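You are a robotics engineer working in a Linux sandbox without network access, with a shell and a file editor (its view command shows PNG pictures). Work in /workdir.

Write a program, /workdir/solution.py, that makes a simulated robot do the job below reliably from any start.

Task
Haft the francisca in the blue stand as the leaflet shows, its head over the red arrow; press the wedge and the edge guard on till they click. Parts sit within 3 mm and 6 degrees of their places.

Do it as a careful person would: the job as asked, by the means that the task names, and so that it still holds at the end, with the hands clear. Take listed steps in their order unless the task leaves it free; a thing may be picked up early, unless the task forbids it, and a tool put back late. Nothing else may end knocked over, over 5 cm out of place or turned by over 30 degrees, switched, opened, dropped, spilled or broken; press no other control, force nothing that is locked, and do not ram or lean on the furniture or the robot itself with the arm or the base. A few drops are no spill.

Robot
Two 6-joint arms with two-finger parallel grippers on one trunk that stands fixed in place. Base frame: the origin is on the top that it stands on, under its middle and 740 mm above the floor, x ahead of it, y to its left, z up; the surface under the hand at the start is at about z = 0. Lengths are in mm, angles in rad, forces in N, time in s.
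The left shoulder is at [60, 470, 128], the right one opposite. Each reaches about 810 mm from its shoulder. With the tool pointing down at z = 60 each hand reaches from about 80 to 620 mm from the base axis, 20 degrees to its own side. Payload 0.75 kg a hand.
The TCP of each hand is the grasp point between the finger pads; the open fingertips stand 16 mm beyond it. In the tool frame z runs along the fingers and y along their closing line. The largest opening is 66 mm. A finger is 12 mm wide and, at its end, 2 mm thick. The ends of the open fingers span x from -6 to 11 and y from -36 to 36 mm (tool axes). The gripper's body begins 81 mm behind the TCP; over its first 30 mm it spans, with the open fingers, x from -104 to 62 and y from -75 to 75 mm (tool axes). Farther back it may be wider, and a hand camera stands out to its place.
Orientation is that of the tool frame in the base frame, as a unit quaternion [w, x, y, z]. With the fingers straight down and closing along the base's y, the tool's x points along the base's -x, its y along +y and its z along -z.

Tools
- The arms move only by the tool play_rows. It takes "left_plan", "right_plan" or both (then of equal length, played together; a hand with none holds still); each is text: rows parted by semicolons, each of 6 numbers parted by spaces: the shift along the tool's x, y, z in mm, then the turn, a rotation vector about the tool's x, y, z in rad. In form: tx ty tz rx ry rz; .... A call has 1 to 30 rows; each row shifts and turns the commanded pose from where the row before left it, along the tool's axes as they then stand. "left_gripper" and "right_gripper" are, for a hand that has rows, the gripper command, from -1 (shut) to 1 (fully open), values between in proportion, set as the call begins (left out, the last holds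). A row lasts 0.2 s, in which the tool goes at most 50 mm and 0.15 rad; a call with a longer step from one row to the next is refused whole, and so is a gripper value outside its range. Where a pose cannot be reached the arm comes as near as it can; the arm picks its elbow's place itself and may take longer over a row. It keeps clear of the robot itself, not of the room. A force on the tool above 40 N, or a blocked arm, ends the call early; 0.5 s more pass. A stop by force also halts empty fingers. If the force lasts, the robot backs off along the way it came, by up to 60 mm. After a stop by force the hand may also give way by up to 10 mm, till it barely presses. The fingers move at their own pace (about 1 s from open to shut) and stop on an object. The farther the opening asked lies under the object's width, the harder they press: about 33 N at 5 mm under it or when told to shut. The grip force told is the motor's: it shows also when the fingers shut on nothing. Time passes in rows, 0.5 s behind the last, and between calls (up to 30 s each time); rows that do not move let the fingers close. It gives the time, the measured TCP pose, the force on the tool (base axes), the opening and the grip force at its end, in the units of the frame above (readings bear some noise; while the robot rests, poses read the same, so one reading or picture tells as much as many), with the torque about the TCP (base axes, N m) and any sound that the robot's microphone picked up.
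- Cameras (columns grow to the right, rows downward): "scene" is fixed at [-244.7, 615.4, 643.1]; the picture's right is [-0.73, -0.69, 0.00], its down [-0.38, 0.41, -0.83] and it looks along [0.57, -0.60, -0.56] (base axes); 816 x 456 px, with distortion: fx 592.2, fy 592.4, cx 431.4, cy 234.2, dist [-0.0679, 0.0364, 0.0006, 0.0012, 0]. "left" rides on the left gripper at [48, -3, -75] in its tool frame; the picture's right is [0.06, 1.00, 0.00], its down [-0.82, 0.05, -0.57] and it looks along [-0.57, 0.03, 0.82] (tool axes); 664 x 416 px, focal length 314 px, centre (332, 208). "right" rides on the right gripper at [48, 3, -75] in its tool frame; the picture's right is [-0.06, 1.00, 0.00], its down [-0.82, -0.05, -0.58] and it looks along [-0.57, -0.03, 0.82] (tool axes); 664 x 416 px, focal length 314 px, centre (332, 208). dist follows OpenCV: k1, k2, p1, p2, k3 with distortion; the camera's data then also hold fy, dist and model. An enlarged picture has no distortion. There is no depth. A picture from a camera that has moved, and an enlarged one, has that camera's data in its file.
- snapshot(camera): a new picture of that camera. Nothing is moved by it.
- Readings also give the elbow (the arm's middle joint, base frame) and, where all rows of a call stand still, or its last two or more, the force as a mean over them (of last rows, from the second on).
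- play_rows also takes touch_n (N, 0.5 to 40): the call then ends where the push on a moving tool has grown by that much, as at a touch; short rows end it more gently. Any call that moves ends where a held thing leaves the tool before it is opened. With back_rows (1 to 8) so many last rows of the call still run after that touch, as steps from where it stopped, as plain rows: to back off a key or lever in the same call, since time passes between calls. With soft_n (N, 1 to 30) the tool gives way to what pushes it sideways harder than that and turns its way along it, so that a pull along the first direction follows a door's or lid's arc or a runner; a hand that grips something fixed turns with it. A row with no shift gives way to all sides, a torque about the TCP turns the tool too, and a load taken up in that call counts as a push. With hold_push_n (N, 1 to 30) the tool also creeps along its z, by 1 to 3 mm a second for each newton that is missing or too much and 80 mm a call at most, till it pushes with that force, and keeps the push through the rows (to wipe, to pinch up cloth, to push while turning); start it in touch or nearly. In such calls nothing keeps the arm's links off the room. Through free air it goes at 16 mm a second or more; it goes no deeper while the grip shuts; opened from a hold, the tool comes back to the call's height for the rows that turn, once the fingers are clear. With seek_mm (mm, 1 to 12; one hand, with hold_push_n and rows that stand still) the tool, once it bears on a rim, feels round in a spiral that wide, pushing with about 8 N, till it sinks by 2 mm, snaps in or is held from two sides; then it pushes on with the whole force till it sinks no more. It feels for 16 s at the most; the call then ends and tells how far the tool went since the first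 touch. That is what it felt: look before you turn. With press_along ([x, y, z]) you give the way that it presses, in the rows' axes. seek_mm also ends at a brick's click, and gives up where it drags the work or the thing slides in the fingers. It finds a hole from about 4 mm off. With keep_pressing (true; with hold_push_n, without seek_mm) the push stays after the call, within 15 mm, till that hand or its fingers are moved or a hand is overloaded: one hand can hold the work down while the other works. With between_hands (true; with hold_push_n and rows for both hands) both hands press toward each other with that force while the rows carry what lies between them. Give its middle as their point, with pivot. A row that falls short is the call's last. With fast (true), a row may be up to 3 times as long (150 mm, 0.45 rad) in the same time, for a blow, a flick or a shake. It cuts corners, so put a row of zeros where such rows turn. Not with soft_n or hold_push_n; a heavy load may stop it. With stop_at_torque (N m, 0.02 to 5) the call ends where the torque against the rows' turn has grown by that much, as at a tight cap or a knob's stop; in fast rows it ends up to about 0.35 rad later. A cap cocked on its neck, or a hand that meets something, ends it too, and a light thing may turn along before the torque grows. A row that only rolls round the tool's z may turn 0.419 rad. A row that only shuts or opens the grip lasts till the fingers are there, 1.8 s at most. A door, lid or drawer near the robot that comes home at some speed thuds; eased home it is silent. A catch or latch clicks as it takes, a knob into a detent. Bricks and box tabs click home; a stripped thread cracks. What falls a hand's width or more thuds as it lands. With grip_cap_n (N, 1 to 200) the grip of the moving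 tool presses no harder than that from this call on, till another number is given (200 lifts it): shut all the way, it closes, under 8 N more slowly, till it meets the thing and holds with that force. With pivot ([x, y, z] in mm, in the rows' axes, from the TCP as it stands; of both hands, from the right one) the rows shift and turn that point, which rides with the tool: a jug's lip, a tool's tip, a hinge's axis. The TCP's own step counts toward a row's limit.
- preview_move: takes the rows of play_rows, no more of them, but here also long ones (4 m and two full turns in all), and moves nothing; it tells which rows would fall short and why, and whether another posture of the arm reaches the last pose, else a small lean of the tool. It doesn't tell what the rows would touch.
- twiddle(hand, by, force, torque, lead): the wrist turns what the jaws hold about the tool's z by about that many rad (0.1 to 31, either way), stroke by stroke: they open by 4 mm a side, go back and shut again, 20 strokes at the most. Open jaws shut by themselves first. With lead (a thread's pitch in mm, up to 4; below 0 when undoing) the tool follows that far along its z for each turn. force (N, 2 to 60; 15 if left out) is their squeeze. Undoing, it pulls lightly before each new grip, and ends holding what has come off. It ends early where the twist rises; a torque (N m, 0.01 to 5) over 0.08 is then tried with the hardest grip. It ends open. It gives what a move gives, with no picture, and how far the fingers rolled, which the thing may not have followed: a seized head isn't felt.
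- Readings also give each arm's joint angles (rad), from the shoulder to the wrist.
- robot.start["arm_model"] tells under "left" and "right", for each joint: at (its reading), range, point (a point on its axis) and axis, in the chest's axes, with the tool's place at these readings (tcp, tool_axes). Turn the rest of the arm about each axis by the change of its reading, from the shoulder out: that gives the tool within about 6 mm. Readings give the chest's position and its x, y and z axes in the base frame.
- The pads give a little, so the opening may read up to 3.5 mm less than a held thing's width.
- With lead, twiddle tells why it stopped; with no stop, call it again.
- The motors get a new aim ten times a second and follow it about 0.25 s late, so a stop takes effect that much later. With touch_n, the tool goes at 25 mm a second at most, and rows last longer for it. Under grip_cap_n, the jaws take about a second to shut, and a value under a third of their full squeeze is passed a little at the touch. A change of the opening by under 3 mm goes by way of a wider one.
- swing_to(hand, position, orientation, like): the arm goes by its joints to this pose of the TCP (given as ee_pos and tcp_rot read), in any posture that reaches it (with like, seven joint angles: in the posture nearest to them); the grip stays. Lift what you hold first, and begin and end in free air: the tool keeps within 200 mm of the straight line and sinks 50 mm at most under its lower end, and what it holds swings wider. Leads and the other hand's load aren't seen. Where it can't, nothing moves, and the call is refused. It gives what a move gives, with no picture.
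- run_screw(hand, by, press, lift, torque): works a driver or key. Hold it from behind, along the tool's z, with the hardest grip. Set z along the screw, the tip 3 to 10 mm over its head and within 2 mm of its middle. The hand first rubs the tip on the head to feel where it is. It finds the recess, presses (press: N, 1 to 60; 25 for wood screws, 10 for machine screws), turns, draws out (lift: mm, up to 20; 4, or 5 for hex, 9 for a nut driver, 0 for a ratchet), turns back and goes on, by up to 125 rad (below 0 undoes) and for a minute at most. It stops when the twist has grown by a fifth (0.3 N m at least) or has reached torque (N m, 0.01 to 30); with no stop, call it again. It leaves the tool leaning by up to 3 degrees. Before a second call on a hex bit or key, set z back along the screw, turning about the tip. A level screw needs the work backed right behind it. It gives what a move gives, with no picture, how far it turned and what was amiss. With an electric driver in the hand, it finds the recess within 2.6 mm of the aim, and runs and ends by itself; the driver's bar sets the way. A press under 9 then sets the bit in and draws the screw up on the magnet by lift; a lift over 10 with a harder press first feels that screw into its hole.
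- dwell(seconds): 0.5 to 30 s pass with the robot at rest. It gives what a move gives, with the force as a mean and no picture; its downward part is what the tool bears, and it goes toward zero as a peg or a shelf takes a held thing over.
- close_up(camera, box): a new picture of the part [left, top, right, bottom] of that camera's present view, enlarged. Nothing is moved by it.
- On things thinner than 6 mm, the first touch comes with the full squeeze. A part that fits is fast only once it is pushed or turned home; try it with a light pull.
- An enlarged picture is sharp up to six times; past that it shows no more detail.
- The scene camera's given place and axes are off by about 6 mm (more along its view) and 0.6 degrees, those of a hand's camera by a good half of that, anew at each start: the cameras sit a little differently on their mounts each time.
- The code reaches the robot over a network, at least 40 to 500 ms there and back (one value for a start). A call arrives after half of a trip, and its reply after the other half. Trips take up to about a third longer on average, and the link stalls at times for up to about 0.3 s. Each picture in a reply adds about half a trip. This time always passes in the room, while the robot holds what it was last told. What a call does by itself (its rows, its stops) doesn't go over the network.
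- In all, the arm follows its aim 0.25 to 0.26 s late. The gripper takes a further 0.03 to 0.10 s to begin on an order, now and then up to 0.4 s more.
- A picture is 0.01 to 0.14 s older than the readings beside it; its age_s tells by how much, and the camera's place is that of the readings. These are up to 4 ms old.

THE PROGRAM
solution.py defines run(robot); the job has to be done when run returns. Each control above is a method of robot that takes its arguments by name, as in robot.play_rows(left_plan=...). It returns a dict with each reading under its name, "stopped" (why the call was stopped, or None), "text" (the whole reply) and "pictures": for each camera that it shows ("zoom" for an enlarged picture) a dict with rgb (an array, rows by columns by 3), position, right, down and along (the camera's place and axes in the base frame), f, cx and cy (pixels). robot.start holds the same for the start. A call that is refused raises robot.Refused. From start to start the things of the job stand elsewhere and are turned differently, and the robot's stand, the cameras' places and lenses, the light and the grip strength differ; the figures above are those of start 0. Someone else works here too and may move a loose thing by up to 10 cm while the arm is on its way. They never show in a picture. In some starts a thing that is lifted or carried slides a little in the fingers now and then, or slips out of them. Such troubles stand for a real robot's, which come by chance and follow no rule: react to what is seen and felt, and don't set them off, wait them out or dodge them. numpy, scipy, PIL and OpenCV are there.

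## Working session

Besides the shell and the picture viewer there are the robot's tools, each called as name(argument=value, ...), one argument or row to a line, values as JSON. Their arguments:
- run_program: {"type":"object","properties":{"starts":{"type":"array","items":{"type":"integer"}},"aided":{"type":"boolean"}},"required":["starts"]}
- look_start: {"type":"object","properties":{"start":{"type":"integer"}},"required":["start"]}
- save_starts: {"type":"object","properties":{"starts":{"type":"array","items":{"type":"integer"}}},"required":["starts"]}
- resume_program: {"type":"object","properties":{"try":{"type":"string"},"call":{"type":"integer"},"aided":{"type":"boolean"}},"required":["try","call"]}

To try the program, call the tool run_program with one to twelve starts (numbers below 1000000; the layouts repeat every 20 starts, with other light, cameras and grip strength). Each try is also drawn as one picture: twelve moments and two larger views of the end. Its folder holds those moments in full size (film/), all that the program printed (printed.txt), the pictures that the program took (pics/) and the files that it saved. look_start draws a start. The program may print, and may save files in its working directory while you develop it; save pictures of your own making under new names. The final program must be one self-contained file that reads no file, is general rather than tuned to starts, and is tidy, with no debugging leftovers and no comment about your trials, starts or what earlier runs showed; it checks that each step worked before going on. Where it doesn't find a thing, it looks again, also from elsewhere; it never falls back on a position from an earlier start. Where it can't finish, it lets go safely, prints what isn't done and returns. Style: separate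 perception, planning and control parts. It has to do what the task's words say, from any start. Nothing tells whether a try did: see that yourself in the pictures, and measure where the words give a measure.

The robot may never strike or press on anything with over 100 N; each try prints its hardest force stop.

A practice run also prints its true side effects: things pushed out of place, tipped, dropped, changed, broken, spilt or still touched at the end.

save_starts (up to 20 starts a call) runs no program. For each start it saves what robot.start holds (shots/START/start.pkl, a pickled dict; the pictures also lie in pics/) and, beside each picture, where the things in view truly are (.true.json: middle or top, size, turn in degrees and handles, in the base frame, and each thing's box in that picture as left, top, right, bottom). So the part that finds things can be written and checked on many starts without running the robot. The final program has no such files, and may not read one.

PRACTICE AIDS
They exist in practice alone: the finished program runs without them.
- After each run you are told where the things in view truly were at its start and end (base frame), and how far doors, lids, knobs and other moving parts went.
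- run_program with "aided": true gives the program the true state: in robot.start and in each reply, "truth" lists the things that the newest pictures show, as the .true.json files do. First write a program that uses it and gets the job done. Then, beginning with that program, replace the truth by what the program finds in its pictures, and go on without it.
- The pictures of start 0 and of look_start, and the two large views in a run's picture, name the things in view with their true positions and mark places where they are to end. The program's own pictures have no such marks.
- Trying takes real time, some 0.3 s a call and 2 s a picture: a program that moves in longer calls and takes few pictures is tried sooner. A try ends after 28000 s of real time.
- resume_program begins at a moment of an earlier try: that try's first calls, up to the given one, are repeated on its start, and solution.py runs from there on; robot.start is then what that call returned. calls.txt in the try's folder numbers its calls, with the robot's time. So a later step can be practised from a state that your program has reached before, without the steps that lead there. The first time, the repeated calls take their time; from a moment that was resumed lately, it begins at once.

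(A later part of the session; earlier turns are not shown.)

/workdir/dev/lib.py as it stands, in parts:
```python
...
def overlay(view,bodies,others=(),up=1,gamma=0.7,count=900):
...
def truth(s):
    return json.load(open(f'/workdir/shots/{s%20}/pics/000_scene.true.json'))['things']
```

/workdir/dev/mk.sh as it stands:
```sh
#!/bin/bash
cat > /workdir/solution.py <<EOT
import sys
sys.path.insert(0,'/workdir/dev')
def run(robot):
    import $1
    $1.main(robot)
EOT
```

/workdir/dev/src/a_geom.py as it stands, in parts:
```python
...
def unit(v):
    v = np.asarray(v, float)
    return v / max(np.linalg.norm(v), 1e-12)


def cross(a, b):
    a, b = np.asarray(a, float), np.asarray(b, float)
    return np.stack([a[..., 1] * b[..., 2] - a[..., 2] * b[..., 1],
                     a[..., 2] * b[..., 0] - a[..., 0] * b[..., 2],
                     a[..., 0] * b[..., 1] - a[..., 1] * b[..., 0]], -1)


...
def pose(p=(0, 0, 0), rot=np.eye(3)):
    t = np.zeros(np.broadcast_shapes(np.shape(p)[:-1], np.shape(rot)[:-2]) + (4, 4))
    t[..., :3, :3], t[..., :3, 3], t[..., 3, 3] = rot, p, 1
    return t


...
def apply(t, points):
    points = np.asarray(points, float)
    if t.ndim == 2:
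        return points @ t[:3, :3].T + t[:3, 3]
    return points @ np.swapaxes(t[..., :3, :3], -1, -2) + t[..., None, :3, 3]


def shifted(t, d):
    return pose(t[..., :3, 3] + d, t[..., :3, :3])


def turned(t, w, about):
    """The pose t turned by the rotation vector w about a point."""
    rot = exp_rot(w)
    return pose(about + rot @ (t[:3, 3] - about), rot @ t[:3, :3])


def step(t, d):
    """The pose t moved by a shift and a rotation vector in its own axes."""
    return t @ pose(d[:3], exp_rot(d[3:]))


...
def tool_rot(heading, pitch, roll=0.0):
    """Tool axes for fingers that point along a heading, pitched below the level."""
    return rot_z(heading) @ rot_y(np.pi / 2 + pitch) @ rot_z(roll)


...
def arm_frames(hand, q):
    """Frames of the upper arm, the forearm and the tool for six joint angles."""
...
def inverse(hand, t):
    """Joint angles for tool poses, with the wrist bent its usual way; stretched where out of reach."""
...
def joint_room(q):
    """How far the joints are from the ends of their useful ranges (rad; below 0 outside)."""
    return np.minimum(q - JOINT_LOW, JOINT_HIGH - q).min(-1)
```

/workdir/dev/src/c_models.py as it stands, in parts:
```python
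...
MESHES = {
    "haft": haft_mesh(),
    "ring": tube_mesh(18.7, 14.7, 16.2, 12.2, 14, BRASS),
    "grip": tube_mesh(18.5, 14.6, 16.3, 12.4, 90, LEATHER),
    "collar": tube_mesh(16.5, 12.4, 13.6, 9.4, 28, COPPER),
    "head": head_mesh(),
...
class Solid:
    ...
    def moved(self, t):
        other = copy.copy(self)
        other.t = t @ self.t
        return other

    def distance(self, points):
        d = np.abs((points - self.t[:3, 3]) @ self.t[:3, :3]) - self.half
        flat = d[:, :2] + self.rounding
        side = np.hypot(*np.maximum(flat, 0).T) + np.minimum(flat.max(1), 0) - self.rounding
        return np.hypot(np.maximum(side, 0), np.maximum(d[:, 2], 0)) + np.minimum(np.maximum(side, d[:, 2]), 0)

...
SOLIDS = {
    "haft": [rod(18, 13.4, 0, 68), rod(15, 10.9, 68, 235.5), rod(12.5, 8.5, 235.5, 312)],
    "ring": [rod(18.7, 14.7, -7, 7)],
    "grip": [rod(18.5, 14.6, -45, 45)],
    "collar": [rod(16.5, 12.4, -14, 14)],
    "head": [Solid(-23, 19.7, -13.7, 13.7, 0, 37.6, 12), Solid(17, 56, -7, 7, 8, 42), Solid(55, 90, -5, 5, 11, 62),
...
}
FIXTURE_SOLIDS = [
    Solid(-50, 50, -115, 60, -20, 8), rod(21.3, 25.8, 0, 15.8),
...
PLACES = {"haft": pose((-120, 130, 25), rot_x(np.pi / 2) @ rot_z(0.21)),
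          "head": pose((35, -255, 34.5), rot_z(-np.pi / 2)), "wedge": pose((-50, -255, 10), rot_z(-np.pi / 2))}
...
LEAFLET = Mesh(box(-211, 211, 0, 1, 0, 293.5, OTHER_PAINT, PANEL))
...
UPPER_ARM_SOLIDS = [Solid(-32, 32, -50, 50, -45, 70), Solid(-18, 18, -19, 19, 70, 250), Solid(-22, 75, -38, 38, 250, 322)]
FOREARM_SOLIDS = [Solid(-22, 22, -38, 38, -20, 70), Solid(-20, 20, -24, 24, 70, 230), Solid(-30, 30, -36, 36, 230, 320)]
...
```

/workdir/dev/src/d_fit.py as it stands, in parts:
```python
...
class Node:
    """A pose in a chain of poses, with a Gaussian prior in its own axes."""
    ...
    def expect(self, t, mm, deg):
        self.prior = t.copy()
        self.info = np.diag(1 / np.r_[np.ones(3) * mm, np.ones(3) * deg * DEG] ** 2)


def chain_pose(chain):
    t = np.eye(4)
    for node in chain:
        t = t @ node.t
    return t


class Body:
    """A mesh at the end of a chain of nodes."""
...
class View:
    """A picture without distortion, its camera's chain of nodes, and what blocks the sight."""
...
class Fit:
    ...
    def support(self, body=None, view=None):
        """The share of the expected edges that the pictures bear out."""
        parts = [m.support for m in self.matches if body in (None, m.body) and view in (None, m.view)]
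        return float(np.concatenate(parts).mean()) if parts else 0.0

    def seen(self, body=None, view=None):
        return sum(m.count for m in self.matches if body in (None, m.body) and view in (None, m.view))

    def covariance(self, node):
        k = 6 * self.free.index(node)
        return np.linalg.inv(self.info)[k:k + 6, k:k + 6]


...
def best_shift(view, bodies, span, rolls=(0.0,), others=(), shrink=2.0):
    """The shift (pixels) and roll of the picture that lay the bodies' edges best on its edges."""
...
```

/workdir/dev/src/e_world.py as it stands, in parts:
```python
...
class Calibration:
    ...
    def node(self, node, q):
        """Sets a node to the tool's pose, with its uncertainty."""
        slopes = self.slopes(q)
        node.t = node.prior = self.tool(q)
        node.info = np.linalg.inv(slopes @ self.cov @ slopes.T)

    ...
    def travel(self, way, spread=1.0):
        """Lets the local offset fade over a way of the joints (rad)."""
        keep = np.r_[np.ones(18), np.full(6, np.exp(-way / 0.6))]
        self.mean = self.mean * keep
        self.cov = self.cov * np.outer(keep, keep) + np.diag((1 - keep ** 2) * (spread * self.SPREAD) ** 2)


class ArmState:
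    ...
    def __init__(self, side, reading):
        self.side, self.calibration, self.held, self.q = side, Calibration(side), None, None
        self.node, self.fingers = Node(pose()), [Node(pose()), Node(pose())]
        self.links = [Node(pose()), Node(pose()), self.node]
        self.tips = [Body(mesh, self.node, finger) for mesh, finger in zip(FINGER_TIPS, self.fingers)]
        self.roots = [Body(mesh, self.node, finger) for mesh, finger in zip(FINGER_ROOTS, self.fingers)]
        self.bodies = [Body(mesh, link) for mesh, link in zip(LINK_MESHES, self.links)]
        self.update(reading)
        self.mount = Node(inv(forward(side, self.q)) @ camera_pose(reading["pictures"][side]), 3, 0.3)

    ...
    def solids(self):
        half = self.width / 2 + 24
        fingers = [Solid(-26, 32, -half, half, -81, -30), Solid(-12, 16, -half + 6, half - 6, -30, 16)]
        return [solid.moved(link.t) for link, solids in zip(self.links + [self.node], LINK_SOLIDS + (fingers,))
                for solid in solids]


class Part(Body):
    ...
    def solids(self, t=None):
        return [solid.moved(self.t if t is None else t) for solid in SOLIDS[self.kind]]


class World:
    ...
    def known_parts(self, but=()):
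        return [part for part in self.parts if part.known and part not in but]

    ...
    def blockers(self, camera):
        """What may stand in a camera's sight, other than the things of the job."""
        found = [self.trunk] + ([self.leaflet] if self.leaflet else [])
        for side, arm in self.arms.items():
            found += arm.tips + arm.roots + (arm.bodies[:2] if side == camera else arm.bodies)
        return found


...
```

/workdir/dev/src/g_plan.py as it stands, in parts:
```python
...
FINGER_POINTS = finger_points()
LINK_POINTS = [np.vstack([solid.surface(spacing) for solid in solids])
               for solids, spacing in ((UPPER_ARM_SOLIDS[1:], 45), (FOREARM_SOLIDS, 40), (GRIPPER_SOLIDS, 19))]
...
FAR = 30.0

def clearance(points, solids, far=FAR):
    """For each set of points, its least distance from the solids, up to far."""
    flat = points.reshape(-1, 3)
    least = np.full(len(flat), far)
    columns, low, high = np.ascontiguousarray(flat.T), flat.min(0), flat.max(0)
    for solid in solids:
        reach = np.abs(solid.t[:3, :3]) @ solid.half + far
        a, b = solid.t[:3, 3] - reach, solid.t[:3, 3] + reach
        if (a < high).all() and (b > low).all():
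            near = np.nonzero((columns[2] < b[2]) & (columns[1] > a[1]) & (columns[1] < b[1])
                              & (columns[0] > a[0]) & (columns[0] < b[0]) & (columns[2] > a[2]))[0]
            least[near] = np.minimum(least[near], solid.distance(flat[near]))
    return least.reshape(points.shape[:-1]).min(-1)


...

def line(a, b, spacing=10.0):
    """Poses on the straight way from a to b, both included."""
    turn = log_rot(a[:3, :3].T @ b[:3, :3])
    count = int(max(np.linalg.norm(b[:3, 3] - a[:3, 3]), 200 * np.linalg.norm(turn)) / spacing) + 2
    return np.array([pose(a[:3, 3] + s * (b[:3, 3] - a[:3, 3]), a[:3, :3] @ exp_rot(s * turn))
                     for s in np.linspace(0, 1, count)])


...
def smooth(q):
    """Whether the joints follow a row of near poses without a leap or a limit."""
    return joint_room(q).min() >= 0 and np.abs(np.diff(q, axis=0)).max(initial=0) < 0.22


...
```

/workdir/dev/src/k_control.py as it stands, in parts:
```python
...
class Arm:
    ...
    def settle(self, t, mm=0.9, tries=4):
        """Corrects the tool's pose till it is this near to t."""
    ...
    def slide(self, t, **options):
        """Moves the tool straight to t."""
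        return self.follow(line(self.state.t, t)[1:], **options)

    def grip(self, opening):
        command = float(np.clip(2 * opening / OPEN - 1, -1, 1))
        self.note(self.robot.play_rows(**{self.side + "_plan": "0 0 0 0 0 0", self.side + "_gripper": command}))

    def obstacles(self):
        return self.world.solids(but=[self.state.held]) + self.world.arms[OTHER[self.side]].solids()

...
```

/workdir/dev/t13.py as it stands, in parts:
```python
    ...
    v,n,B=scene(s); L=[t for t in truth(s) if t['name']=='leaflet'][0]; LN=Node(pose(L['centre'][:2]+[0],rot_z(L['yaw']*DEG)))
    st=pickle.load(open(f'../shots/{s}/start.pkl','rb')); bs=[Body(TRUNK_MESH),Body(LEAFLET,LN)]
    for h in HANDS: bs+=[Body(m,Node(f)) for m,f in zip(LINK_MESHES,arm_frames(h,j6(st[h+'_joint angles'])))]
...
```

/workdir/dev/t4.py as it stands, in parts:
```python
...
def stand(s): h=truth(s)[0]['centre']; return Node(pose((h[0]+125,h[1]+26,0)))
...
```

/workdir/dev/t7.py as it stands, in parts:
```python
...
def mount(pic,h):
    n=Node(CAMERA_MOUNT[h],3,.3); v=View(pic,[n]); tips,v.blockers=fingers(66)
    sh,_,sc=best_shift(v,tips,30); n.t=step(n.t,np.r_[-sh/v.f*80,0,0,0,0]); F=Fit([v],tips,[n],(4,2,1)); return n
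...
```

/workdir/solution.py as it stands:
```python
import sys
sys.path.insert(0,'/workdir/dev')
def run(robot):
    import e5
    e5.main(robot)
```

```bash
cd /workdir/dev; python3 - <<'E'
s=open('src/g_plan.py').read()
a=s.index('def clearance('); b=s.index('def line(')
s=s[:a]+'''def distances(points, solids, far=FAR):
    """Each point's least distance from the solids, up to far."""
    flat = points.reshape(-1, 3)
    least = np.full(len(flat), far)
    columns, low, high = np.ascontiguousarray(flat.T), flat.min(0), flat.max(0)
    for solid in solids:
        reach = np.abs(solid.t[:3, :3]) @ solid.half + far
        a, b = solid.t[:3, 3] - reach, solid.t[:3, 3] + reach
        if (a < high).all() and (b > low).all():
            near = np.nonzero((columns[2] < b[2]) & (columns[1] > a[1]) & (columns[1] < b[1])
                              & (columns[0] > a[0]) & (columns[0] < b[0]) & (columns[2] > a[2]))[0]
            least[near] = np.minimum(least[near], solid.distance(flat[near]))
    return least.reshape(points.shape[:-1])


def clearance(points, solids, far=FAR):
    return distances(points, solids, far).min(-1)


def hand_clearance(tools, opening, solids, fine=False):
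    """The room left round a hand. In fine work a little room at the finger tips counts for more."""
    finger = FINGER_POINTS + np.multiply.outer(opening, Y / 2)[..., None, :]
    gain = np.interp(FINGER_POINTS[:, 2], [-30, 12], [1.2, 4]) if fine else 1.0
    room = np.minimum(*((distances(apply(tools, finger * [1, s, 1]), solids) * gain).min(-1) for s in (1, -1)))
    return np.minimum(room, clearance(apply(tools, LINK_POINTS[2]), solids, FAR + 3) - 3)


def arm_clearance(side, q, opening, solids, load=None, fine=False):
    """The room left round a whole arm, with the points of its load (tool axes), in these postures."""
    upper, fore, tool = arm_frames(side, q)
    links = np.concatenate([apply(upper, LINK_POINTS[0]), apply(fore, LINK_POINTS[1])], -2)
    room = np.minimum(hand_clearance(tool, opening, solids, fine), clearance(links, solids, FAR + 5) - 5)
    front = LINK_POINTS[2][LINK_POINTS[2][:, 2] > -150]
    if load is not None:
        room = np.minimum(room, clearance(apply(tool, load), solids))
        front = np.vstack([front, load[::4]])
    own = np.minimum(clearance(apply(inv(fore) @ tool, front), FOREARM_SOLIDS[:2]) * 3,
                     clearance(apply(inv(upper) @ tool, front), UPPER_ARM_SOLIDS))
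    return np.where(joint_room(q) < 0, -FAR, np.minimum(room, own))


'''+s[b:]
open('src/g_plan.py','w').write(s)
s=open('src/c_models.py').read()
s=s.replace('FIXTURE_SOLIDS = [','''HALF_TURNS = [pose(), pose(rot=rot_z(np.pi)), pose(rot=rot_x(np.pi)), pose(rot=rot_y(np.pi))]
SYMMETRIES = {"haft": HALF_TURNS[:2], "ring": HALF_TURNS, "grip": HALF_TURNS, "collar": HALF_TURNS,
              "head": HALF_TURNS[:1], "wedge": HALF_TURNS[:2], "guard": HALF_TURNS[:2]}
FIXTURE_SOLIDS = [''',1)
open('src/c_models.py','w').write(s)
E
cat > src/h_grasp.py <<'E'


PAD = np.array([3.5, 0.0, 8.0])
BACK_OFF, LIFT, LEAST_ROOM = 50.0, 70.0, 6.0


def pinches(kind):
    """Where the pads may hold a part: point, closing direction, width, how deep in the jaws, cost."""
    if kind == "head":
        return ([((x, 0, 28), Y, 17.9 - 0.124 * x, deep, abs(x - 44) / 15 + (6 - deep) / 10)
                 for x in (44, 50, 56) for deep in (0, 3, 6)] + [((40, 0, 25), Z, 26, deep, 2.0) for deep in (-4, 0)])
    if kind == "wedge":
        return ([((0, 0, 37), Y, 6.3, 0, 0.0)]
                + [((0, y, 36), X, 20, -3, 1.0) for y in (-3, 3)])
    if kind == "guard":
        return ([((x, 0, z), Y, 13.2, 0, abs(x) / 15 + z / 10) for x in (-20, 0, 20) for z in (0, 5)]
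                + [((x, y, 0), Z, 27.6, 0, 2.0 + abs(x) / 15) for x in (-20, 0, 20) for y in (-4, 4)])
    a, b = MESHES[kind].high[:2] if kind != "haft" else (15, 10.9)
    spots = {"haft": [(z, 8, abs(z - 150) / 40) for z in (120, 150, 180)],
             "ring": [(s * z, 0, (z - 4.5) / 2) for z in (4.5, 6, 8) for s in (1, -1)],
             "collar": [(z, 2, abs(z) / 12) for z in (-9, -3, 3, 9)],
             "grip": [(z, 5, abs(z) / 30) for z in (-36, -18, 0, 18, 36)]}[kind]
    return [((0, 0, z), rot_z(turn)[:, 0], 2 * np.hypot(a * np.cos(turn), b * np.sin(turn)), deep,
             cost + 0.8 * np.sin(2 * turn) ** 2 + 0.2 * np.cos(turn) ** 2)
            for turn in np.arange(12) * 15 * DEG for z, deep, cost in spots]


@functools.cache
def grasps(kind):
    """Tool poses in a part's frame at which it can be held, with their widths and costs."""
    quarter = np.array([0, 12, 24, 34, 45, 57, 68, 80])
    angles = np.unique(np.r_[quarter, 180 - quarter, 180 + quarter, 360 - quarter, 90, 270] % 360) * DEG
    tools, widths, costs = [], [], []
    for point, closing, width, deep, cost in pinches(kind):
        for y in (closing, -closing):
            x = Z if abs(y[2]) < 0.9 else X
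            tools.append(pose(point, np.c_[x, y, cross(x, y)] @ rot_y(angles)) @ pose(deep * Z - PAD))
            widths += [width] * len(angles)
            costs += [cost] * len(angles)
    tools, widths, costs = np.vstack(tools), np.array(widths), np.array(costs)
    fits = hand_clearance(tools, widths + 7, SOLIDS[kind]) > 1.5
    return tools[fits], widths[fits], costs[fits]


def crowding(room):
    """The cost of working with this much room."""
    return np.where(room < LEAST_ROOM, np.inf, np.maximum(18 - room, 0) / 6)


def awkwardness(q):
    return np.where(joint_room(q) < 0, np.inf, np.maximum(0.25 - joint_room(q), 0) * 4)


class Placing:
    """The poses that a part passes on its way home, the first in free air, and the solids round them."""

    def __init__(self, way, solids):
        self.way, self.solids = np.array(way), solids


class Carry:
    """A hand, its grasp of a part and the way in which it sets the part down."""

    def __init__(self, side, grasp, width, opening, way, cost):
        self.side, self.grasp, self.width, self.opening, self.way, self.cost = side, grasp, width, opening, way, cost


def screen(side, tools, opening, solids):
    """The cost of each tool pose taken by itself."""
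    q = inverse(side, tools)
    cost = awkwardness(q)
    able = np.isfinite(cost)
    if able.any():
        cost[able] += crowding(hand_clearance(tools[able], opening[able], solids, True))
    return cost


def way_cost(side, corners, opening, solids):
    """The cost of the tool's straight ways from corner to corner."""
    q = inverse(side, np.vstack([line(a, b, 12) for a, b in zip(corners, corners[1:])]))
    if not smooth(q):
        return np.inf
    return awkwardness(q).max() + crowding(arm_clearance(side, q, opening, solids, fine=True).min())


def pick_corners(tool):
    return [tool @ pose(-BACK_OFF * Z), tool, shifted(tool, LIFT * Z)]


def place_corners(way, grasp):
    return [*(way @ grasp), way[-1] @ grasp @ pose(-BACK_OFF * Z)]


def plan_carry(kind, start, solids, placing, sides=HANDS):
    """The best hand and grasp that both pick a part up at start and place it, or None."""
    tools, widths, costs = grasps(kind)
    options = []
    for side, symmetry in itertools.product(sides, SYMMETRIES[kind]):
        way = placing.way @ symmetry
        cost = costs + sum(awkwardness(inverse(side, t @ tools)) for t in (start, way[0], way[-1]))
        cost[(start @ tools)[:, 2, 2] > -0.1] = np.inf
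        k = np.nonzero(np.isfinite(cost))[0]
        for t, around in ((way[-1], placing.solids), (start, solids)):
            room = screen(side, t @ tools[k], widths[k] + 10, around)
            cost[k] += room
            k = k[np.isfinite(room)]
        options += [(cost[i], side, i, way) for i in k]
    best = None
    for rough, side, i, way in sorted(options, key=lambda option: option[0])[:60]:
        if best and rough > best.cost + 0.5:
            break
        picks = [(way_cost(side, pick_corners(start @ tools[i]), widths[i] + more, solids) + extra, widths[i] + more)
                 for more, extra in ((22, 0.0), (11, 0.7))]
        cost = costs[i] + min(picks)[0] + way_cost(side, place_corners(way, tools[i]), widths[i] + 10, placing.solids)
        if cost < (best.cost if best else np.inf):
            best = Carry(side, tools[i], widths[i], min(picks)[1], way, cost)
    return best


def camera_tools(arm, target, ranges, pitches, headings):
    """Tool poses from which a hand's camera has the target a little above the finger tips' line."""
    rots = tool_rot(*np.array(list(itertools.product(headings, pitches))).T)
    sight = arm.mount.t[:3, :3] @ unit([0, -0.2, 1])
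    return np.vstack([pose(target - rots @ (arm.mount.t[:3, 3] + r * sight), rots) for r in ranges])
E
cat > src/f_eyes.py <<'E'


# ======================================================================================
# Perception: taking pictures and measuring in them
# ======================================================================================

class Eyes:
    def __init__(self, robot, world):
        self.robot, self.world = robot, world

    def chain(self, camera):
        arm = self.world.arms.get(camera)
        return [arm.node, arm.mount] if arm else [self.world.scene]

    def view(self, camera, picture=None):
        picture = picture or self.robot.snapshot(camera=camera)["pictures"][camera]
        return View(picture, self.chain(camera), self.world.blockers(camera))

    def zoom(self, camera, points, border=15.0):
        """An enlarged view of these points with a border (mm) round them."""
        lens = self.robot.start["pictures"][camera]
        size = np.array(lens["rgb"].shape[1::-1])
        local = apply(inv(chain_pose(self.chain(camera))), points)
        pixels = local[:, :2] / np.maximum(local[:, 2:], 10) * lens["f"] + [lens["cx"], lens["cy"]]
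        span = np.ptp(pixels, axis=0) + 2 * border * lens["f"] / max(local[:, 2].mean(), 10)
        half = size / 2 * np.clip((span / size).max(), 1 / 5, 1)
        middle = np.clip((pixels.min(0) + pixels.max(0)) / 2, half, size - half)
        corners = [int(v) for v in (*(middle - half), *(middle + half))]
        return self.view(camera, self.robot.close_up(camera=camera, box=corners)["pictures"]["zoom"])

    def learn(self, fit):
        """Takes what a fit says of the hands into their calibration."""
        for arm in self.world.arms.values():
            if arm.node in fit.free:
                arm.calibration.learn(arm.node, arm.q, fit.covariance(arm.node))

    def find_mount(self, side, view):
        """Finds how a hand's camera sits from where its finger tips show."""
        arm = self.world.arms[side]
        shift, _, _ = best_shift(view, arm.tips, 30)
        arm.mount.t = step(arm.mount.t, np.r_[-shift / view.f * 80, 0, 0, 0, 0])
        Fit([view], arm.tips, [arm.mount], (4, 2, 1))

    def locate_hand(self, side, view):
        """Finds a hand's true pose from the fixtures in its camera's view."""
        arm, fixtures = self.world.arms[side], self.world.fixtures
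        doubt = np.sqrt(np.diag(np.linalg.inv(arm.node.info))[3:].max())
        for span in ([3 * doubt] if doubt > 0.6 * DEG else []) + [2 * DEG]:
            rolls = np.arange(-span, span, 1.5 * DEG) if span > 2 * DEG else [0.0]
            shift, roll, _ = best_shift(view, fixtures, view.f * span * 1.1, rolls, self.world.known_parts())
            turn = view.t[:3, :3] @ [shift[1] / view.f, -shift[0] / view.f, -roll]
            arm.node.t = turned(arm.node.t, turn, view.t[:3, 3])
        fit = Fit([view], fixtures, [arm.node], (10, 5, 2.5, 1.5), self.world.known_parts())
        good = fit.support() > 0.45 and fit.seen() > 100
        if good:
            self.learn(fit)
        arm.calibration.node(arm.node, arm.q)
        return good, fit
E
cat > dv.py <<'E'
"""dev helpers"""
from lib import *
import lib,time
KIND={'haft':'haft','ring':'ring','grip':'grip','collar':'collar','head':'head','wedge':'wedge','guard':'guard'}
def from_truth(w,T):
    h=[t for t in T if 'haft' in t['name']][0]['centre']; w.stand.t=pose(np.array(h)+[120,26,-25])
    for k in PLACES: getattr(w,k).put(w.stand.t@PLACES[k],mm=2,deg=4)
    rings=list(w.rings)
    for t in T:
        k=t['name'].split()[-1]
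        if k=='leaflet': w.leaflet=Body(LEAFLET,Node(pose(t['centre'][:2]+[0],rot_z(t['yaw']*DEG))))
        elif k not in PLACES:
            p=rings.pop(0) if k=='ring' else getattr(w,k); p.put(pose(t['centre'],rot_z(t['yaw']*DEG)@rot_x(t['tilt']*DEG)),mm=2,deg=4)
class Rec:
    """records calls for replay"""
    def __init__(s,robot):
        s.r=robot; s.start=robot.start; s.Refused=robot.Refused; s.f=open('log.pkl','wb'); s.n=0; s.put('start',{},robot.start)
    def put(s,n,k,r):
        d=dict(r); d['pictures']={c:{**{a:b for a,b in p.items() if a!='rgb'},'png':cv2.imencode('.png',p['rgb'])[1]} for c,p in d.get('pictures',{}).items()}
        pickle.dump((n,k,d),s.f); s.f.flush(); s.last=r
    def __getattr__(s,n):
        def f(**k):
            r=getattr(s.r,n)(**k); s.n+=1; s.put(n,k,r); return r
        return f
def readlog(path):
    f=open(path,'rb'); L=[]
    while True:
        try: n,k,d=pickle.load(f)
        except EOFError: return L
        L.append((n,k,d))
def withrgb(d):
    d=dict(d); d['pictures']={c:{**p,'rgb':cv2.imdecode(p['png'],1)} for c,p in d['pictures'].items()}; return d
def save(name,im): cv2.imwrite(name+'.png',im[:,:,::-1])
def P(t): return np.r_[t[:3,3].round(1)]
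def G(a,b): g=gap(a,b); return np.r_[g[:3],g[3:]/DEG].round(1)
E
cat > t14.py <<'E'
from dv import *
for s in (17,19,7,14,10):
    st=pickle.load(open(f'../shots/{s}/start.pkl','rb')); w=World(st); from_truth(w,truth(s))
    H=w.stand.t@pose((0,0,-34),rot_z(-np.pi/2))
    def show(n,c,p,t0):
        if c is None: print(s,n,None,round(time.time()-t0,2)); return
        a,b=p.t@c.grasp,c.way[-1]@c.grasp; hp=lambda t:(round(np.arctan2(t[1,2],t[0,2])/DEG),round(-np.arcsin(t[2,2])/DEG),round(t[2,0],1))
        print(s,n,c.side,round(c.cost,1),'w',round(c.width),round(c.opening),'pick',hp(a),'place',hp(b),c.grasp[:3,3],round(time.time()-t0,2))
    t0=time.time(); S=w.solids([w.haft]); show('haft',plan_carry('haft',w.haft.t,S,Placing([shifted(H,62*Z),H],S)),w.haft,t0)
    w.haft.put(H)
    for p,z in ((w.rings[0],75),(w.grip,127),(w.rings[1],179),(w.collar,249.5),(w.head,263.5)):
        t0=time.time(); S=w.solids([p]); show(p.kind,plan_carry(p.kind,p.t,S,Placing([H@pose((0,0,324-p.mesh.low[2])),H@pose((0,0,z))],S)),p,t0); p.put(H@pose((0,0,z)))
    p=w.wedge; t0=time.time(); S=w.solids([p]); show(p.kind,plan_carry(p.kind,p.t,S,Placing([H@pose((0,0,324)),H@pose((0,0,292))],S)),p,t0)
    p=w.guard; t0=time.time(); S=w.solids([p]); show(p.kind,plan_carry(p.kind,p.t,S,Placing([w.head.t@pose((x,0,39),rot_y(np.pi/2)) for x in (150,116)],S)),p,t0)
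print({k:len(grasps(k)[0]) for k in MESHES})
E
python3 t14.py
```

```text
17 haft left 1.0 w 30 52 pick (-180, 87, np.float64(-0.0)) place (-15, 0, np.float64(-1.0)) [  0.    0.  153.5] 0.6
17 ring None 1.07
17 grip right 0.3 w 29 51 pick (89, 24, np.float64(-0.9)) place (90, 24, np.float64(-0.9)) [ 1.32 -0.    4.42] 0.62
17 ring left 1.4 w 37 59 pick (28, 34, np.float64(-0.8)) place (0, 34, np.float64(-0.8)) [ 0.   -4.68 11.88] 0.49
17 collar left 0.8 w 25 47 pick (161, 45, np.float64(-0.7)) place (-90, 45, np.float64(-0.7)) [ 1.77 -0.    9.72] 1.0
17 head right 0.8 w 11 33 pick (90, 45, np.float64(0.7)) place (90, 45, np.float64(0.7)) [59.89  0.   26.94] 0.18
17 wedge right 1.6 w 6 28 pick (90, 45, np.float64(0.7)) place (90, 45, np.float64(0.7)) [ 8.13  0.   40.18] 0.17
17 guard right 0.0 w 13 35 pick (134, 68, np.float64(-0.4)) place (90, 22, np.float64(0.9)) [0.25 0.   8.73] 0.81
19 haft left 1.1 w 30 52 pick (-180, 87, np.float64(-0.0)) place (-15, 0, np.float64(-1.0)) [  0.    0.  153.5] 0.18
19 ring None 0.19
19 grip left 0.2 w 30 52 pick (10, 24, np.float64(-0.9)) place (-105, 24, np.float64(-0.9)) [ 1.27 -0.34  4.42] 0.32
19 ring left 2.9 w 37 59 pick (10, 45, np.float64(-0.7)) place (0, 45, np.float64(-0.7)) [ 0.   -3.18 14.13] 0.31
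19 collar left 0.4 w 33 55 pick (5, 45, np.float64(-0.7)) place (0, 45, np.float64(-0.7)) [0.   1.77 9.72] 0.51
19 head right 0.8 w 11 33 pick (90, 45, np.float64(0.7)) place (90, 45, np.float64(0.7)) [59.89  0.   26.94] 0.07
19 wedge None 0.1
19 guard None 0.02
7 haft None 0.23
7 ring None 0.21
7 grip left 1.3 w 30 52 pick (-179, 24, np.float64(-0.9)) place (-105, 24, np.float64(-0.9)) [-1.27  0.34 22.42] 0.34
7 ring left 2.0 w 36 58 pick (-5, 34, np.float64(-0.8)) place (-30, 34, np.float64(-0.8)) [ 2.34  4.05 11.88] 0.59
7 collar right 0.2 w 25 47 pick (146, 45, np.float64(0.7)) place (90, 45, np.float64(0.7)) [-6.72  0.    4.77] 0.73
7 head right 0.0 w 12 34 pick (90, 80, np.float64(-0.2)) place (90, 80, np.float64(-0.2)) [40.9   0.   30.58] 0.08
7 wedge right 1.0 w 20 42 pick (-180, 45, np.float64(0.7)) place (0, 45, np.float64(0.7)) [ 0.    7.25 41.3 ] 0.43
7 guard right 0.0 w 13 35 pick (6, 90, np.float64(-0.0)) place (90, 0, np.float64(1.0)) [3.5 0.  8. ] 0.75
14 haft left 0.9 w 30 52 pick (-180, 87, np.float64(-0.0)) place (-15, 0, np.float64(-1.0)) [  0.    0.  153.5] 0.2
14 ring None 0.34
14 grip left 0.8 w 30 52 pick (-73, 24, np.float64(-0.9)) place (-105, 24, np.float64(-0.9)) [-1.27  0.34 22.42] 0.23
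14 ring left 2.9 w 29 51 pick (-45, 45, np.float64(-0.7)) place (-90, 45, np.float64(-0.7)) [-3.18  0.   14.13] 0.38
14 collar right 0.5 w 33 55 pick (114, 45, np.float64(-0.7)) place (0, 45, np.float64(-0.7)) [ 0.   -1.77  9.72] 0.28
14 head right 0.3 w 12 34 pick (90, 68, np.float64(0.4)) place (90, 68, np.float64(0.4)) [47.99  0.   28.54] 0.1
14 wedge right 0.3 w 6 28 pick (90, 57, np.float64(0.5)) place (90, 57, np.float64(0.5)) [ 7.29  0.   41.8 ] 0.05
14 guard right 0.0 w 13 35 pick (174, 68, np.float64(-0.4)) place (90, 22, np.float64(0.9)) [0.25 0.   8.73] 0.86
10 haft right 1.9 w 30 52 pick (97, 66, np.float64(-0.4)) place (165, 24, np.float64(0.9)) [  0.37   1.38 146.8 ] 0.17
10 ring None 0.53
10 grip left 1.3 w 29 51 pick (6, 24, np.float64(-0.9)) place (-90, 24, np.float64(-0.9)) [ 1.32 -0.    4.42] 0.26
10 ring right 1.9 w 30 52 pick (54, 34, np.float64(-0.8)) place (105, 34, np.float64(-0.8)) [ 4.52  1.21 11.88] 0.68
10 collar left 1.0 w 33 55 pick (-170, 50, np.float64(-0.6)) place (0, 34, np.float64(-0.8)) [ 0.    3.02 15.26] 0.78
10 head right 0.0 w 12 34 pick (90, 80, np.float64(-0.2)) place (90, 80, np.float64(-0.2)) [40.9   0.   30.58] 0.06
10 wedge right 1.0 w 20 42 pick (-180, 45, np.float64(0.7)) place (0, 45, np.float64(0.7)) [ 0.    7.25 41.3 ] 0.35
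10 guard right 2.2 w 13 35 pick (53, 68, np.float64(0.4)) place (90, -22, np.float64(0.9)) [ 6.24  0.   11.11] 0.36
{'haft': 1018, 'ring': 4608, 'grip': 3516, 'collar': 3072, 'head': 299, 'wedge': 192, 'guard': 768}
```

```bash
cd /workdir/dev; cat >> src/h_grasp.py <<'E'


def viewpoints(arm, target, solids, sights, across=None, ranges=(190, 240, 300), pitches=range(35, 101, 13)):
    """Tool poses for looking at a target, best first: clear, with the sights in view, and across a line."""
    side = arm.side
    tools = camera_tools(arm, target, ranges, np.array(pitches) * DEG, np.arange(-180, 180, 15) * DEG)
    q = inverse(side, tools)
    tools, q = tools[joint_room(q) > 0.05], q[joint_room(q) > 0.05]
    if not len(q):
        return []
    room = arm_clearance(side, q, OPEN, solids)
    tools, q, room = tools[room > 18], q[room > 18], room[room > 18]
    if not len(q):
        return []
    eyes = (tools @ arm.mount.t)[:, :3, 3]
    rays = np.array(sights)[None] - eyes[:, None]
    along = eyes[:, None, None] + rays[:, :, None] * np.linspace(0.2, 0.85, 14)[:, None]
    cost = 4 * (clearance(along, solids) < 3).mean(1) + (FAR - room) / 12 + np.linalg.norm(target - eyes, axis=1) / 300
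    cost += awkwardness(q) + 0.1 * np.abs(q - arm.posture).sum(1)
    if across is not None:
        cost += 3 * ((target - eyes) @ unit(across) / np.linalg.norm(target - eyes, axis=1)) ** 2
    return list(tools[np.argsort(cost)])
E
cat > xp.py <<'E'
from dv import *
class XP:
    def __init__(s,robot,state=None):
        s.r=Rec(robot); s.k=0
        if state: s.w,aims=pickle.load(open(state,'rb'))
        else: s.w=World(robot.start); from_truth(s.w,robot.start['truth'])
        w=s.w; s.e=Eyes(s.r,w); s.a={h:Arm(s.r,w,h) for h in HANDS}
        if state:
            s.r.start=pickle.load(open('/workdir/shots/17/start.pkl','rb'))
            for h in HANDS: s.a[h].sag,s.a[h].aim,s.a[h].aim_known=aims[h]
    def save(s,name):
        pickle.dump((s.w,{h:(a.sag,a.aim,a.aim_known) for h,a in s.a.items()}),open(name,'wb')); print('saved',name,'call',s.r.n)
    def show(s,name,views,bodies):
        ims=[overlay(v,bodies,s.w.known_parts()+s.w.fixtures,count=250) for v in views]; s.k+=1
        h=max(i.shape[0] for i in ims); save('o%02d_%s'%(s.k,name),np.hstack([np.pad(i,((0,h-i.shape[0]),(0,0),(0,0))) for i in ims]))
    def park(s,h): s.a[h].travel(pose((230,-SIDE[h]*400,330),tool_rot(SIDE[h]*20*DEG,80*DEG)))
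    def calibrate(s):
        w=s.w
        for h in HANDS: s.e.find_mount(h,s.e.view(h,s.r.start['pictures'][h]))
        for h in HANDS: s.park(h)
        c=w.stand.t[:3,3]
        for h in HANDS:
            for hd,pt,dy in ((60,95,0),(15,70,0),(100,60,0),(60,100,-SIDE[h]*150)):
                tg=c+[-20,dy,0]; T=camera_tools(w.arms[h],tg,(330,280,240),[pt*DEG],[SIDE[h]*hd*DEG])
                ok=arm_clearance(h,inverse(h,T),66.,s.a[h].obstacles())>25
                if not ok.any(): print('skip view',h,hd); continue
                s.a[h].travel(T[ok][0]); t0=w.arms[h].t; v=s.e.view(h); good,f=s.e.locate_hand(h,v); print(h,good,round(f.support(),2),G(t0,w.arms[h].t))
            s.park(h)
    def pick(s,p,c):
        a=s.a[c.side]; st=a.state; w=s.w
        a.travel(pick_corners(p.t@c.grasp)[0]); a.grip(c.opening); v=s.e.view(c.side); t0=p.t
        p.put(p.t,mm=3,deg=6); f=Fit([v],w.fixtures+[p],[st.node,p.node],(5,3,1.5),w.known_parts()); s.e.learn(f); print('pre',p.kind,round(f.support(p),2),G(t0,p.t)); s.show('pre_'+p.kind,[v],[p]+w.fixtures)
        T=p.t@c.grasp; a.slide(T@pose(-10*Z),speed=15); a.slide(T,speed=10); a.settle(T); print(' at',G(T,st.t)); a.grip(0); print(' width',st.width,'want',round(c.width,1),G(T,st.t))
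        p.put(p.t,[st.node],2,4); st.held=p; a.slide(shifted(st.t,LIFT*Z),speed=15)
        v=s.e.view(c.side); t0=p.t; f=Fit([v],[p],[p.node],(5,3,1.5)); print(' held',round(f.support(p),2),G(t0,p.t),st.width); s.show('held_'+p.kind,[v],[p])
    def observer(s,c,target,sights):
        w=s.w; o=OTHER[c.side]; ghosts=[]
        for t in place_corners(c.way,c.grasp):
            fr=arm_frames(c.side,inverse(c.side,t)); ghosts+=[x.moved(f) for f,L in zip(fr,LINK_SOLIDS) for x in L]
        eye=(c.way[0]@c.grasp@w.arms[c.side].mount.t)[:3,3]
        T=viewpoints(w.arms[o],target,w.solids([w.arms[c.side].held])+ghosts,sights,target-eye)[0]; s.a[o].travel(T); return o
    def measure(s,p,side,refs,free,pts,name,wide=True):
        w=s.w; o=OTHER[side]; V=[s.e.view(side),s.e.zoom(o,pts,25)]+([s.e.view(o)] if wide else [])
        t0=p.t; p.node.expect(p.node.t,1.5,2); N=[w.arms[side].node,w.arms[o].node,p.node]+free; B=[p]+refs+w.arms[side].tips
        f=Fit(V,B,N,(5,3,1.5,1),w.known_parts()); s.e.learn(f); print(' meas',name,[round(f.support(b),2) for b in [p]+refs[:1]],G(t0,p.t)); s.show(name,V,B)
    def truth(s,cam='scene'):
        r=s.r.snapshot(camera=cam); print('  T:',' | '.join('%s %s y%d t%d'%(t['name'].split()[-1],t['centre'],t['yaw'],t['tilt']) for t in r['truth'] if t['centre'][2]>30 and t['name']!='leaflet'))
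E
cat > e6.py <<'E'
from xp import *
def main(robot):
    x=XP(robot); w=x.w; x.calibrate(); x.save('s0.pkl')
    p=w.haft; H=w.stand.t@pose((0,0,-34),rot_z(-np.pi/2)); S=w.solids([p]); c=plan_carry('haft',p.t,S,Placing([shifted(H,62*Z),H],S))
    x.pick(p,c); a=x.a[c.side]; st=a.state; sock=w.stand.t[:3,3]+[0,0,20]
    x.observer(c,sock,[sock,sock+30*Z])
    tool=lambda t: t@inv(p.node.t)
    a.travel(tool(shifted(c.way[0],25*Z))); a.slide(tool(c.way[0]),speed=15)
    for i in range(2):
        x.measure(p,c.side,w.fixtures,[],[sock,sock+50*Z],'haft',i==0); a.settle(tool(c.way[0])); print(G(c.way[0],p.t))
    x.save('s1.pkl')
    for z in range(20,-70,-8):
        T=shifted(c.way[0],(z-28)*Z); stop=a.slide(tool(T),free=False,speed=10); print(z,G(T,p.t),st.force,stop)
        if p.t[2,3]-z>9: break
    x.truth(); a.slide(tool(p.t),free=False); x.save('s2.pkl'); a.grip(c.width+12); x.truth(); st.held=None; p.put(p.t,[w.stand],3,3)
    a.slide(st.t@pose(-60*Z)); x.truth(); x.save('s3.pkl')
E
./mk.sh e6
```

```text
(no output)
```

run_program(
  starts=[17],
  aided=true,
)

```text
start 17: the program ran to its end; ended at 87 s after 62 calls; force stops 0; side effects: none; picture: runs/009_start17/film.png
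truly, at the start (base frame, mm): short hickory haft middle [195.0, 54.0, 25.0], turned 0.0 degrees; brass grip ring middle [85.0, 136.0, 7.0], turned 163.0 degrees; leather grip middle [471.0, 25.0, 45.0], turned -91.0 degrees; brass grip ring middle [310.0, 297.0, 17.0], turned -62.0 degrees; copper collar middle [83.0, 245.0, 14.0], turned -19.0 degrees; blunt francisca head middle [350.0, -224.0, 73.0], turned 91.0 degrees; walnut wedge middle [265.0, -175.0, 32.0], turned -90.0 degrees; red leather edge guard middle [157.0, -257.0, 14.0], turned 134.0 degrees; leaflet middle [542.0, 405.0, 133.0], turned -91.0 degrees
truly, at the end (base frame, mm): short hickory haft middle [315.0, 80.0, 112.0], turned 90.0 degrees; brass grip ring middle [85.0, 136.0, 7.0], turned 163.0 degrees; leather grip middle [471.0, 25.0, 45.0], turned -91.0 degrees; brass grip ring middle [310.0, 297.0, 17.0], turned -62.0 degrees; copper collar middle [83.0, 245.0, 14.0], turned -19.0 degrees; blunt francisca head middle [350.0, -224.0, 73.0], turned 91.0 degrees; red leather edge guard middle [157.0, -257.0, 14.0], turned 134.0 degrees; leaflet middle [542.0, 405.0, 133.0], turned -91.0 degrees
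left True 0.71 [-0.6 -5.8 -0.2  3.2 -1.   0.7]
left True 0.61 [ 1.2  0.9  0.9 -0.9 -0.  -0.1]
left True 0.65 [ 0.8 -2.6 -0.7 -0.7  0.2 -0.1]
left True 0.69 [-0.1  1.1 -0.   0.1  0.3  0. ]
skip view right 60
right True 0.63 [-2.3 -2.7  3.9  1.7 -1.4 -3.8]
right True 0.65 [-2.8 -0.8 -0.7  0.2 -0.4  0.1]
right True 0.68 [-0.2  0.2 -1.6  0.   0.3  0.1]
saved s0.pkl call 20
pre haft 0.81 [-0.3 -0.9 -3.1 -0.6  0.1 -0.2]
 at [ 0.5 -0.6  1.4  0.3  0.  -0.1]
 width 25.1 want 29.5 [ 1.4 -0.6  1.6  0.2  0.3 -0. ]
 held 0.54 [-1.1 -0.9 -1.1 -0.1  0.2 -0.3] 25.1
 meas haft [0.79, 0.64] [ 1.6  2.6  2.6  0.3 -0.4 -1.4]
[-0.7  0.3 -0.2  0.2  0.1  0. ]
 meas haft [0.78, 0.51] [-0.9 -0.9  0.7 -0.1  0.   1.3]
[-0.1  0.4 -0.7  0.1 -0.  -0.2]
saved s1.pkl call 45
20 [ 0.2 -0.2  2.1 -0.1  0.2 -0. ] [ 0.7 -2.1  2.7] None
12 [ 0.1 -0.7  2.7 -0.3  0.1  0.1] [-1.2  2.3  2.4] None
4 [-0.4 -0.6  3.4 -0.3  0.3  0. ] [-0.5 -1.7  1.8] None
-4 [-0.1 -0.8  4.  -0.3  0.1 -0.1] [-0.1 -1.1  2.3] None
-12 [-0.5 -0.4  3.  -0.1  0.3  0. ] [-0.2  3.5  2.6] None
-20 [-1.1 -1.   3.6 -0.4  0.3 -0.1] [-1.2  1.1  2.7] None
-28 [-0.8 -1.   2.8 -0.4  0.1  0. ] [-0.5  2.1  2.3] None
-36 [-0.7 -0.8  2.1 -0.4  0.2 -0. ] [-0.5  3.2  2.1] None
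-44 [-0.5 -0.5  2.1 -0.2  0.1  0.1] [-0.8  6.   3.3] None
-52 [-1.7 -2.8  7.8 -1.   0.2  0. ] [-1.8  5.9  7.3] None
-60 [-3.8 -5.1 15.5 -1.9  0.8 -0.2] [-4.6 10.3 13.7] None
  T: haft [316.0, 80.0, 112.0] y91 t0 | grip [471.0, 25.0, 45.0] y-91 t0 | head [350.0, -224.0, 73.0] y91 t91 | wedge [265.0, -175.0, 32.0] y-90 t1
saved s2.pkl call 58
  T: haft [315.0, 80.0, 112.0] y90 t0 | grip [471.0, 25.0, 45.0] y-91 t0 | head [350.0, -224.0, 73.0] y91 t91 | wedge [265.0, -175.0, 32.0] y-90 t1
  T: haft [315.0, 80.0, 112.0] y90 t0 | grip [471.0, 25.0, 45.0] y-91 t0 | head [350.0, -224.0, 73.0] y91 t91
saved s3.pkl call 62
```

```bash
cd /workdir/dev; cat > vw.py <<'E'
import sys,glob,cv2,numpy as np
run=sys.argv[1]; pats=sys.argv[2:] or ['o*']
fs=[f for p in pats for f in sorted(glob.glob(f'/workdir/runs/{run}*/{p}.png'))]
ims=[cv2.imread(f) for f in fs]; W=max(i.shape[1] for i in ims)
rows=[];cur=[]
for i in ims:
    if sum(c.shape[1] for c in cur)+i.shape[1]>2000 and cur: rows.append(cur); cur=[]
    cur.append(i)
rows.append(cur)
R=[np.hstack([np.pad(i,((0,max(c.shape[0] for c in r)-i.shape[0]),(0,0),(0,0))) for i in r]) for r in rows]; W=max(r.shape[1] for r in R)
cv2.imwrite('/workdir/pics/a.png',np.vstack([np.pad(r,((0,0),(0,W-r.shape[1]),(0,0))) for r in R])); print([f.split('/')[-1] for f in fs])
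E
python3 vw.py 009
```

```text
['o01_pre_haft.png', 'o02_held_haft.png', 'o03_haft.png', 'o04_haft.png']
```

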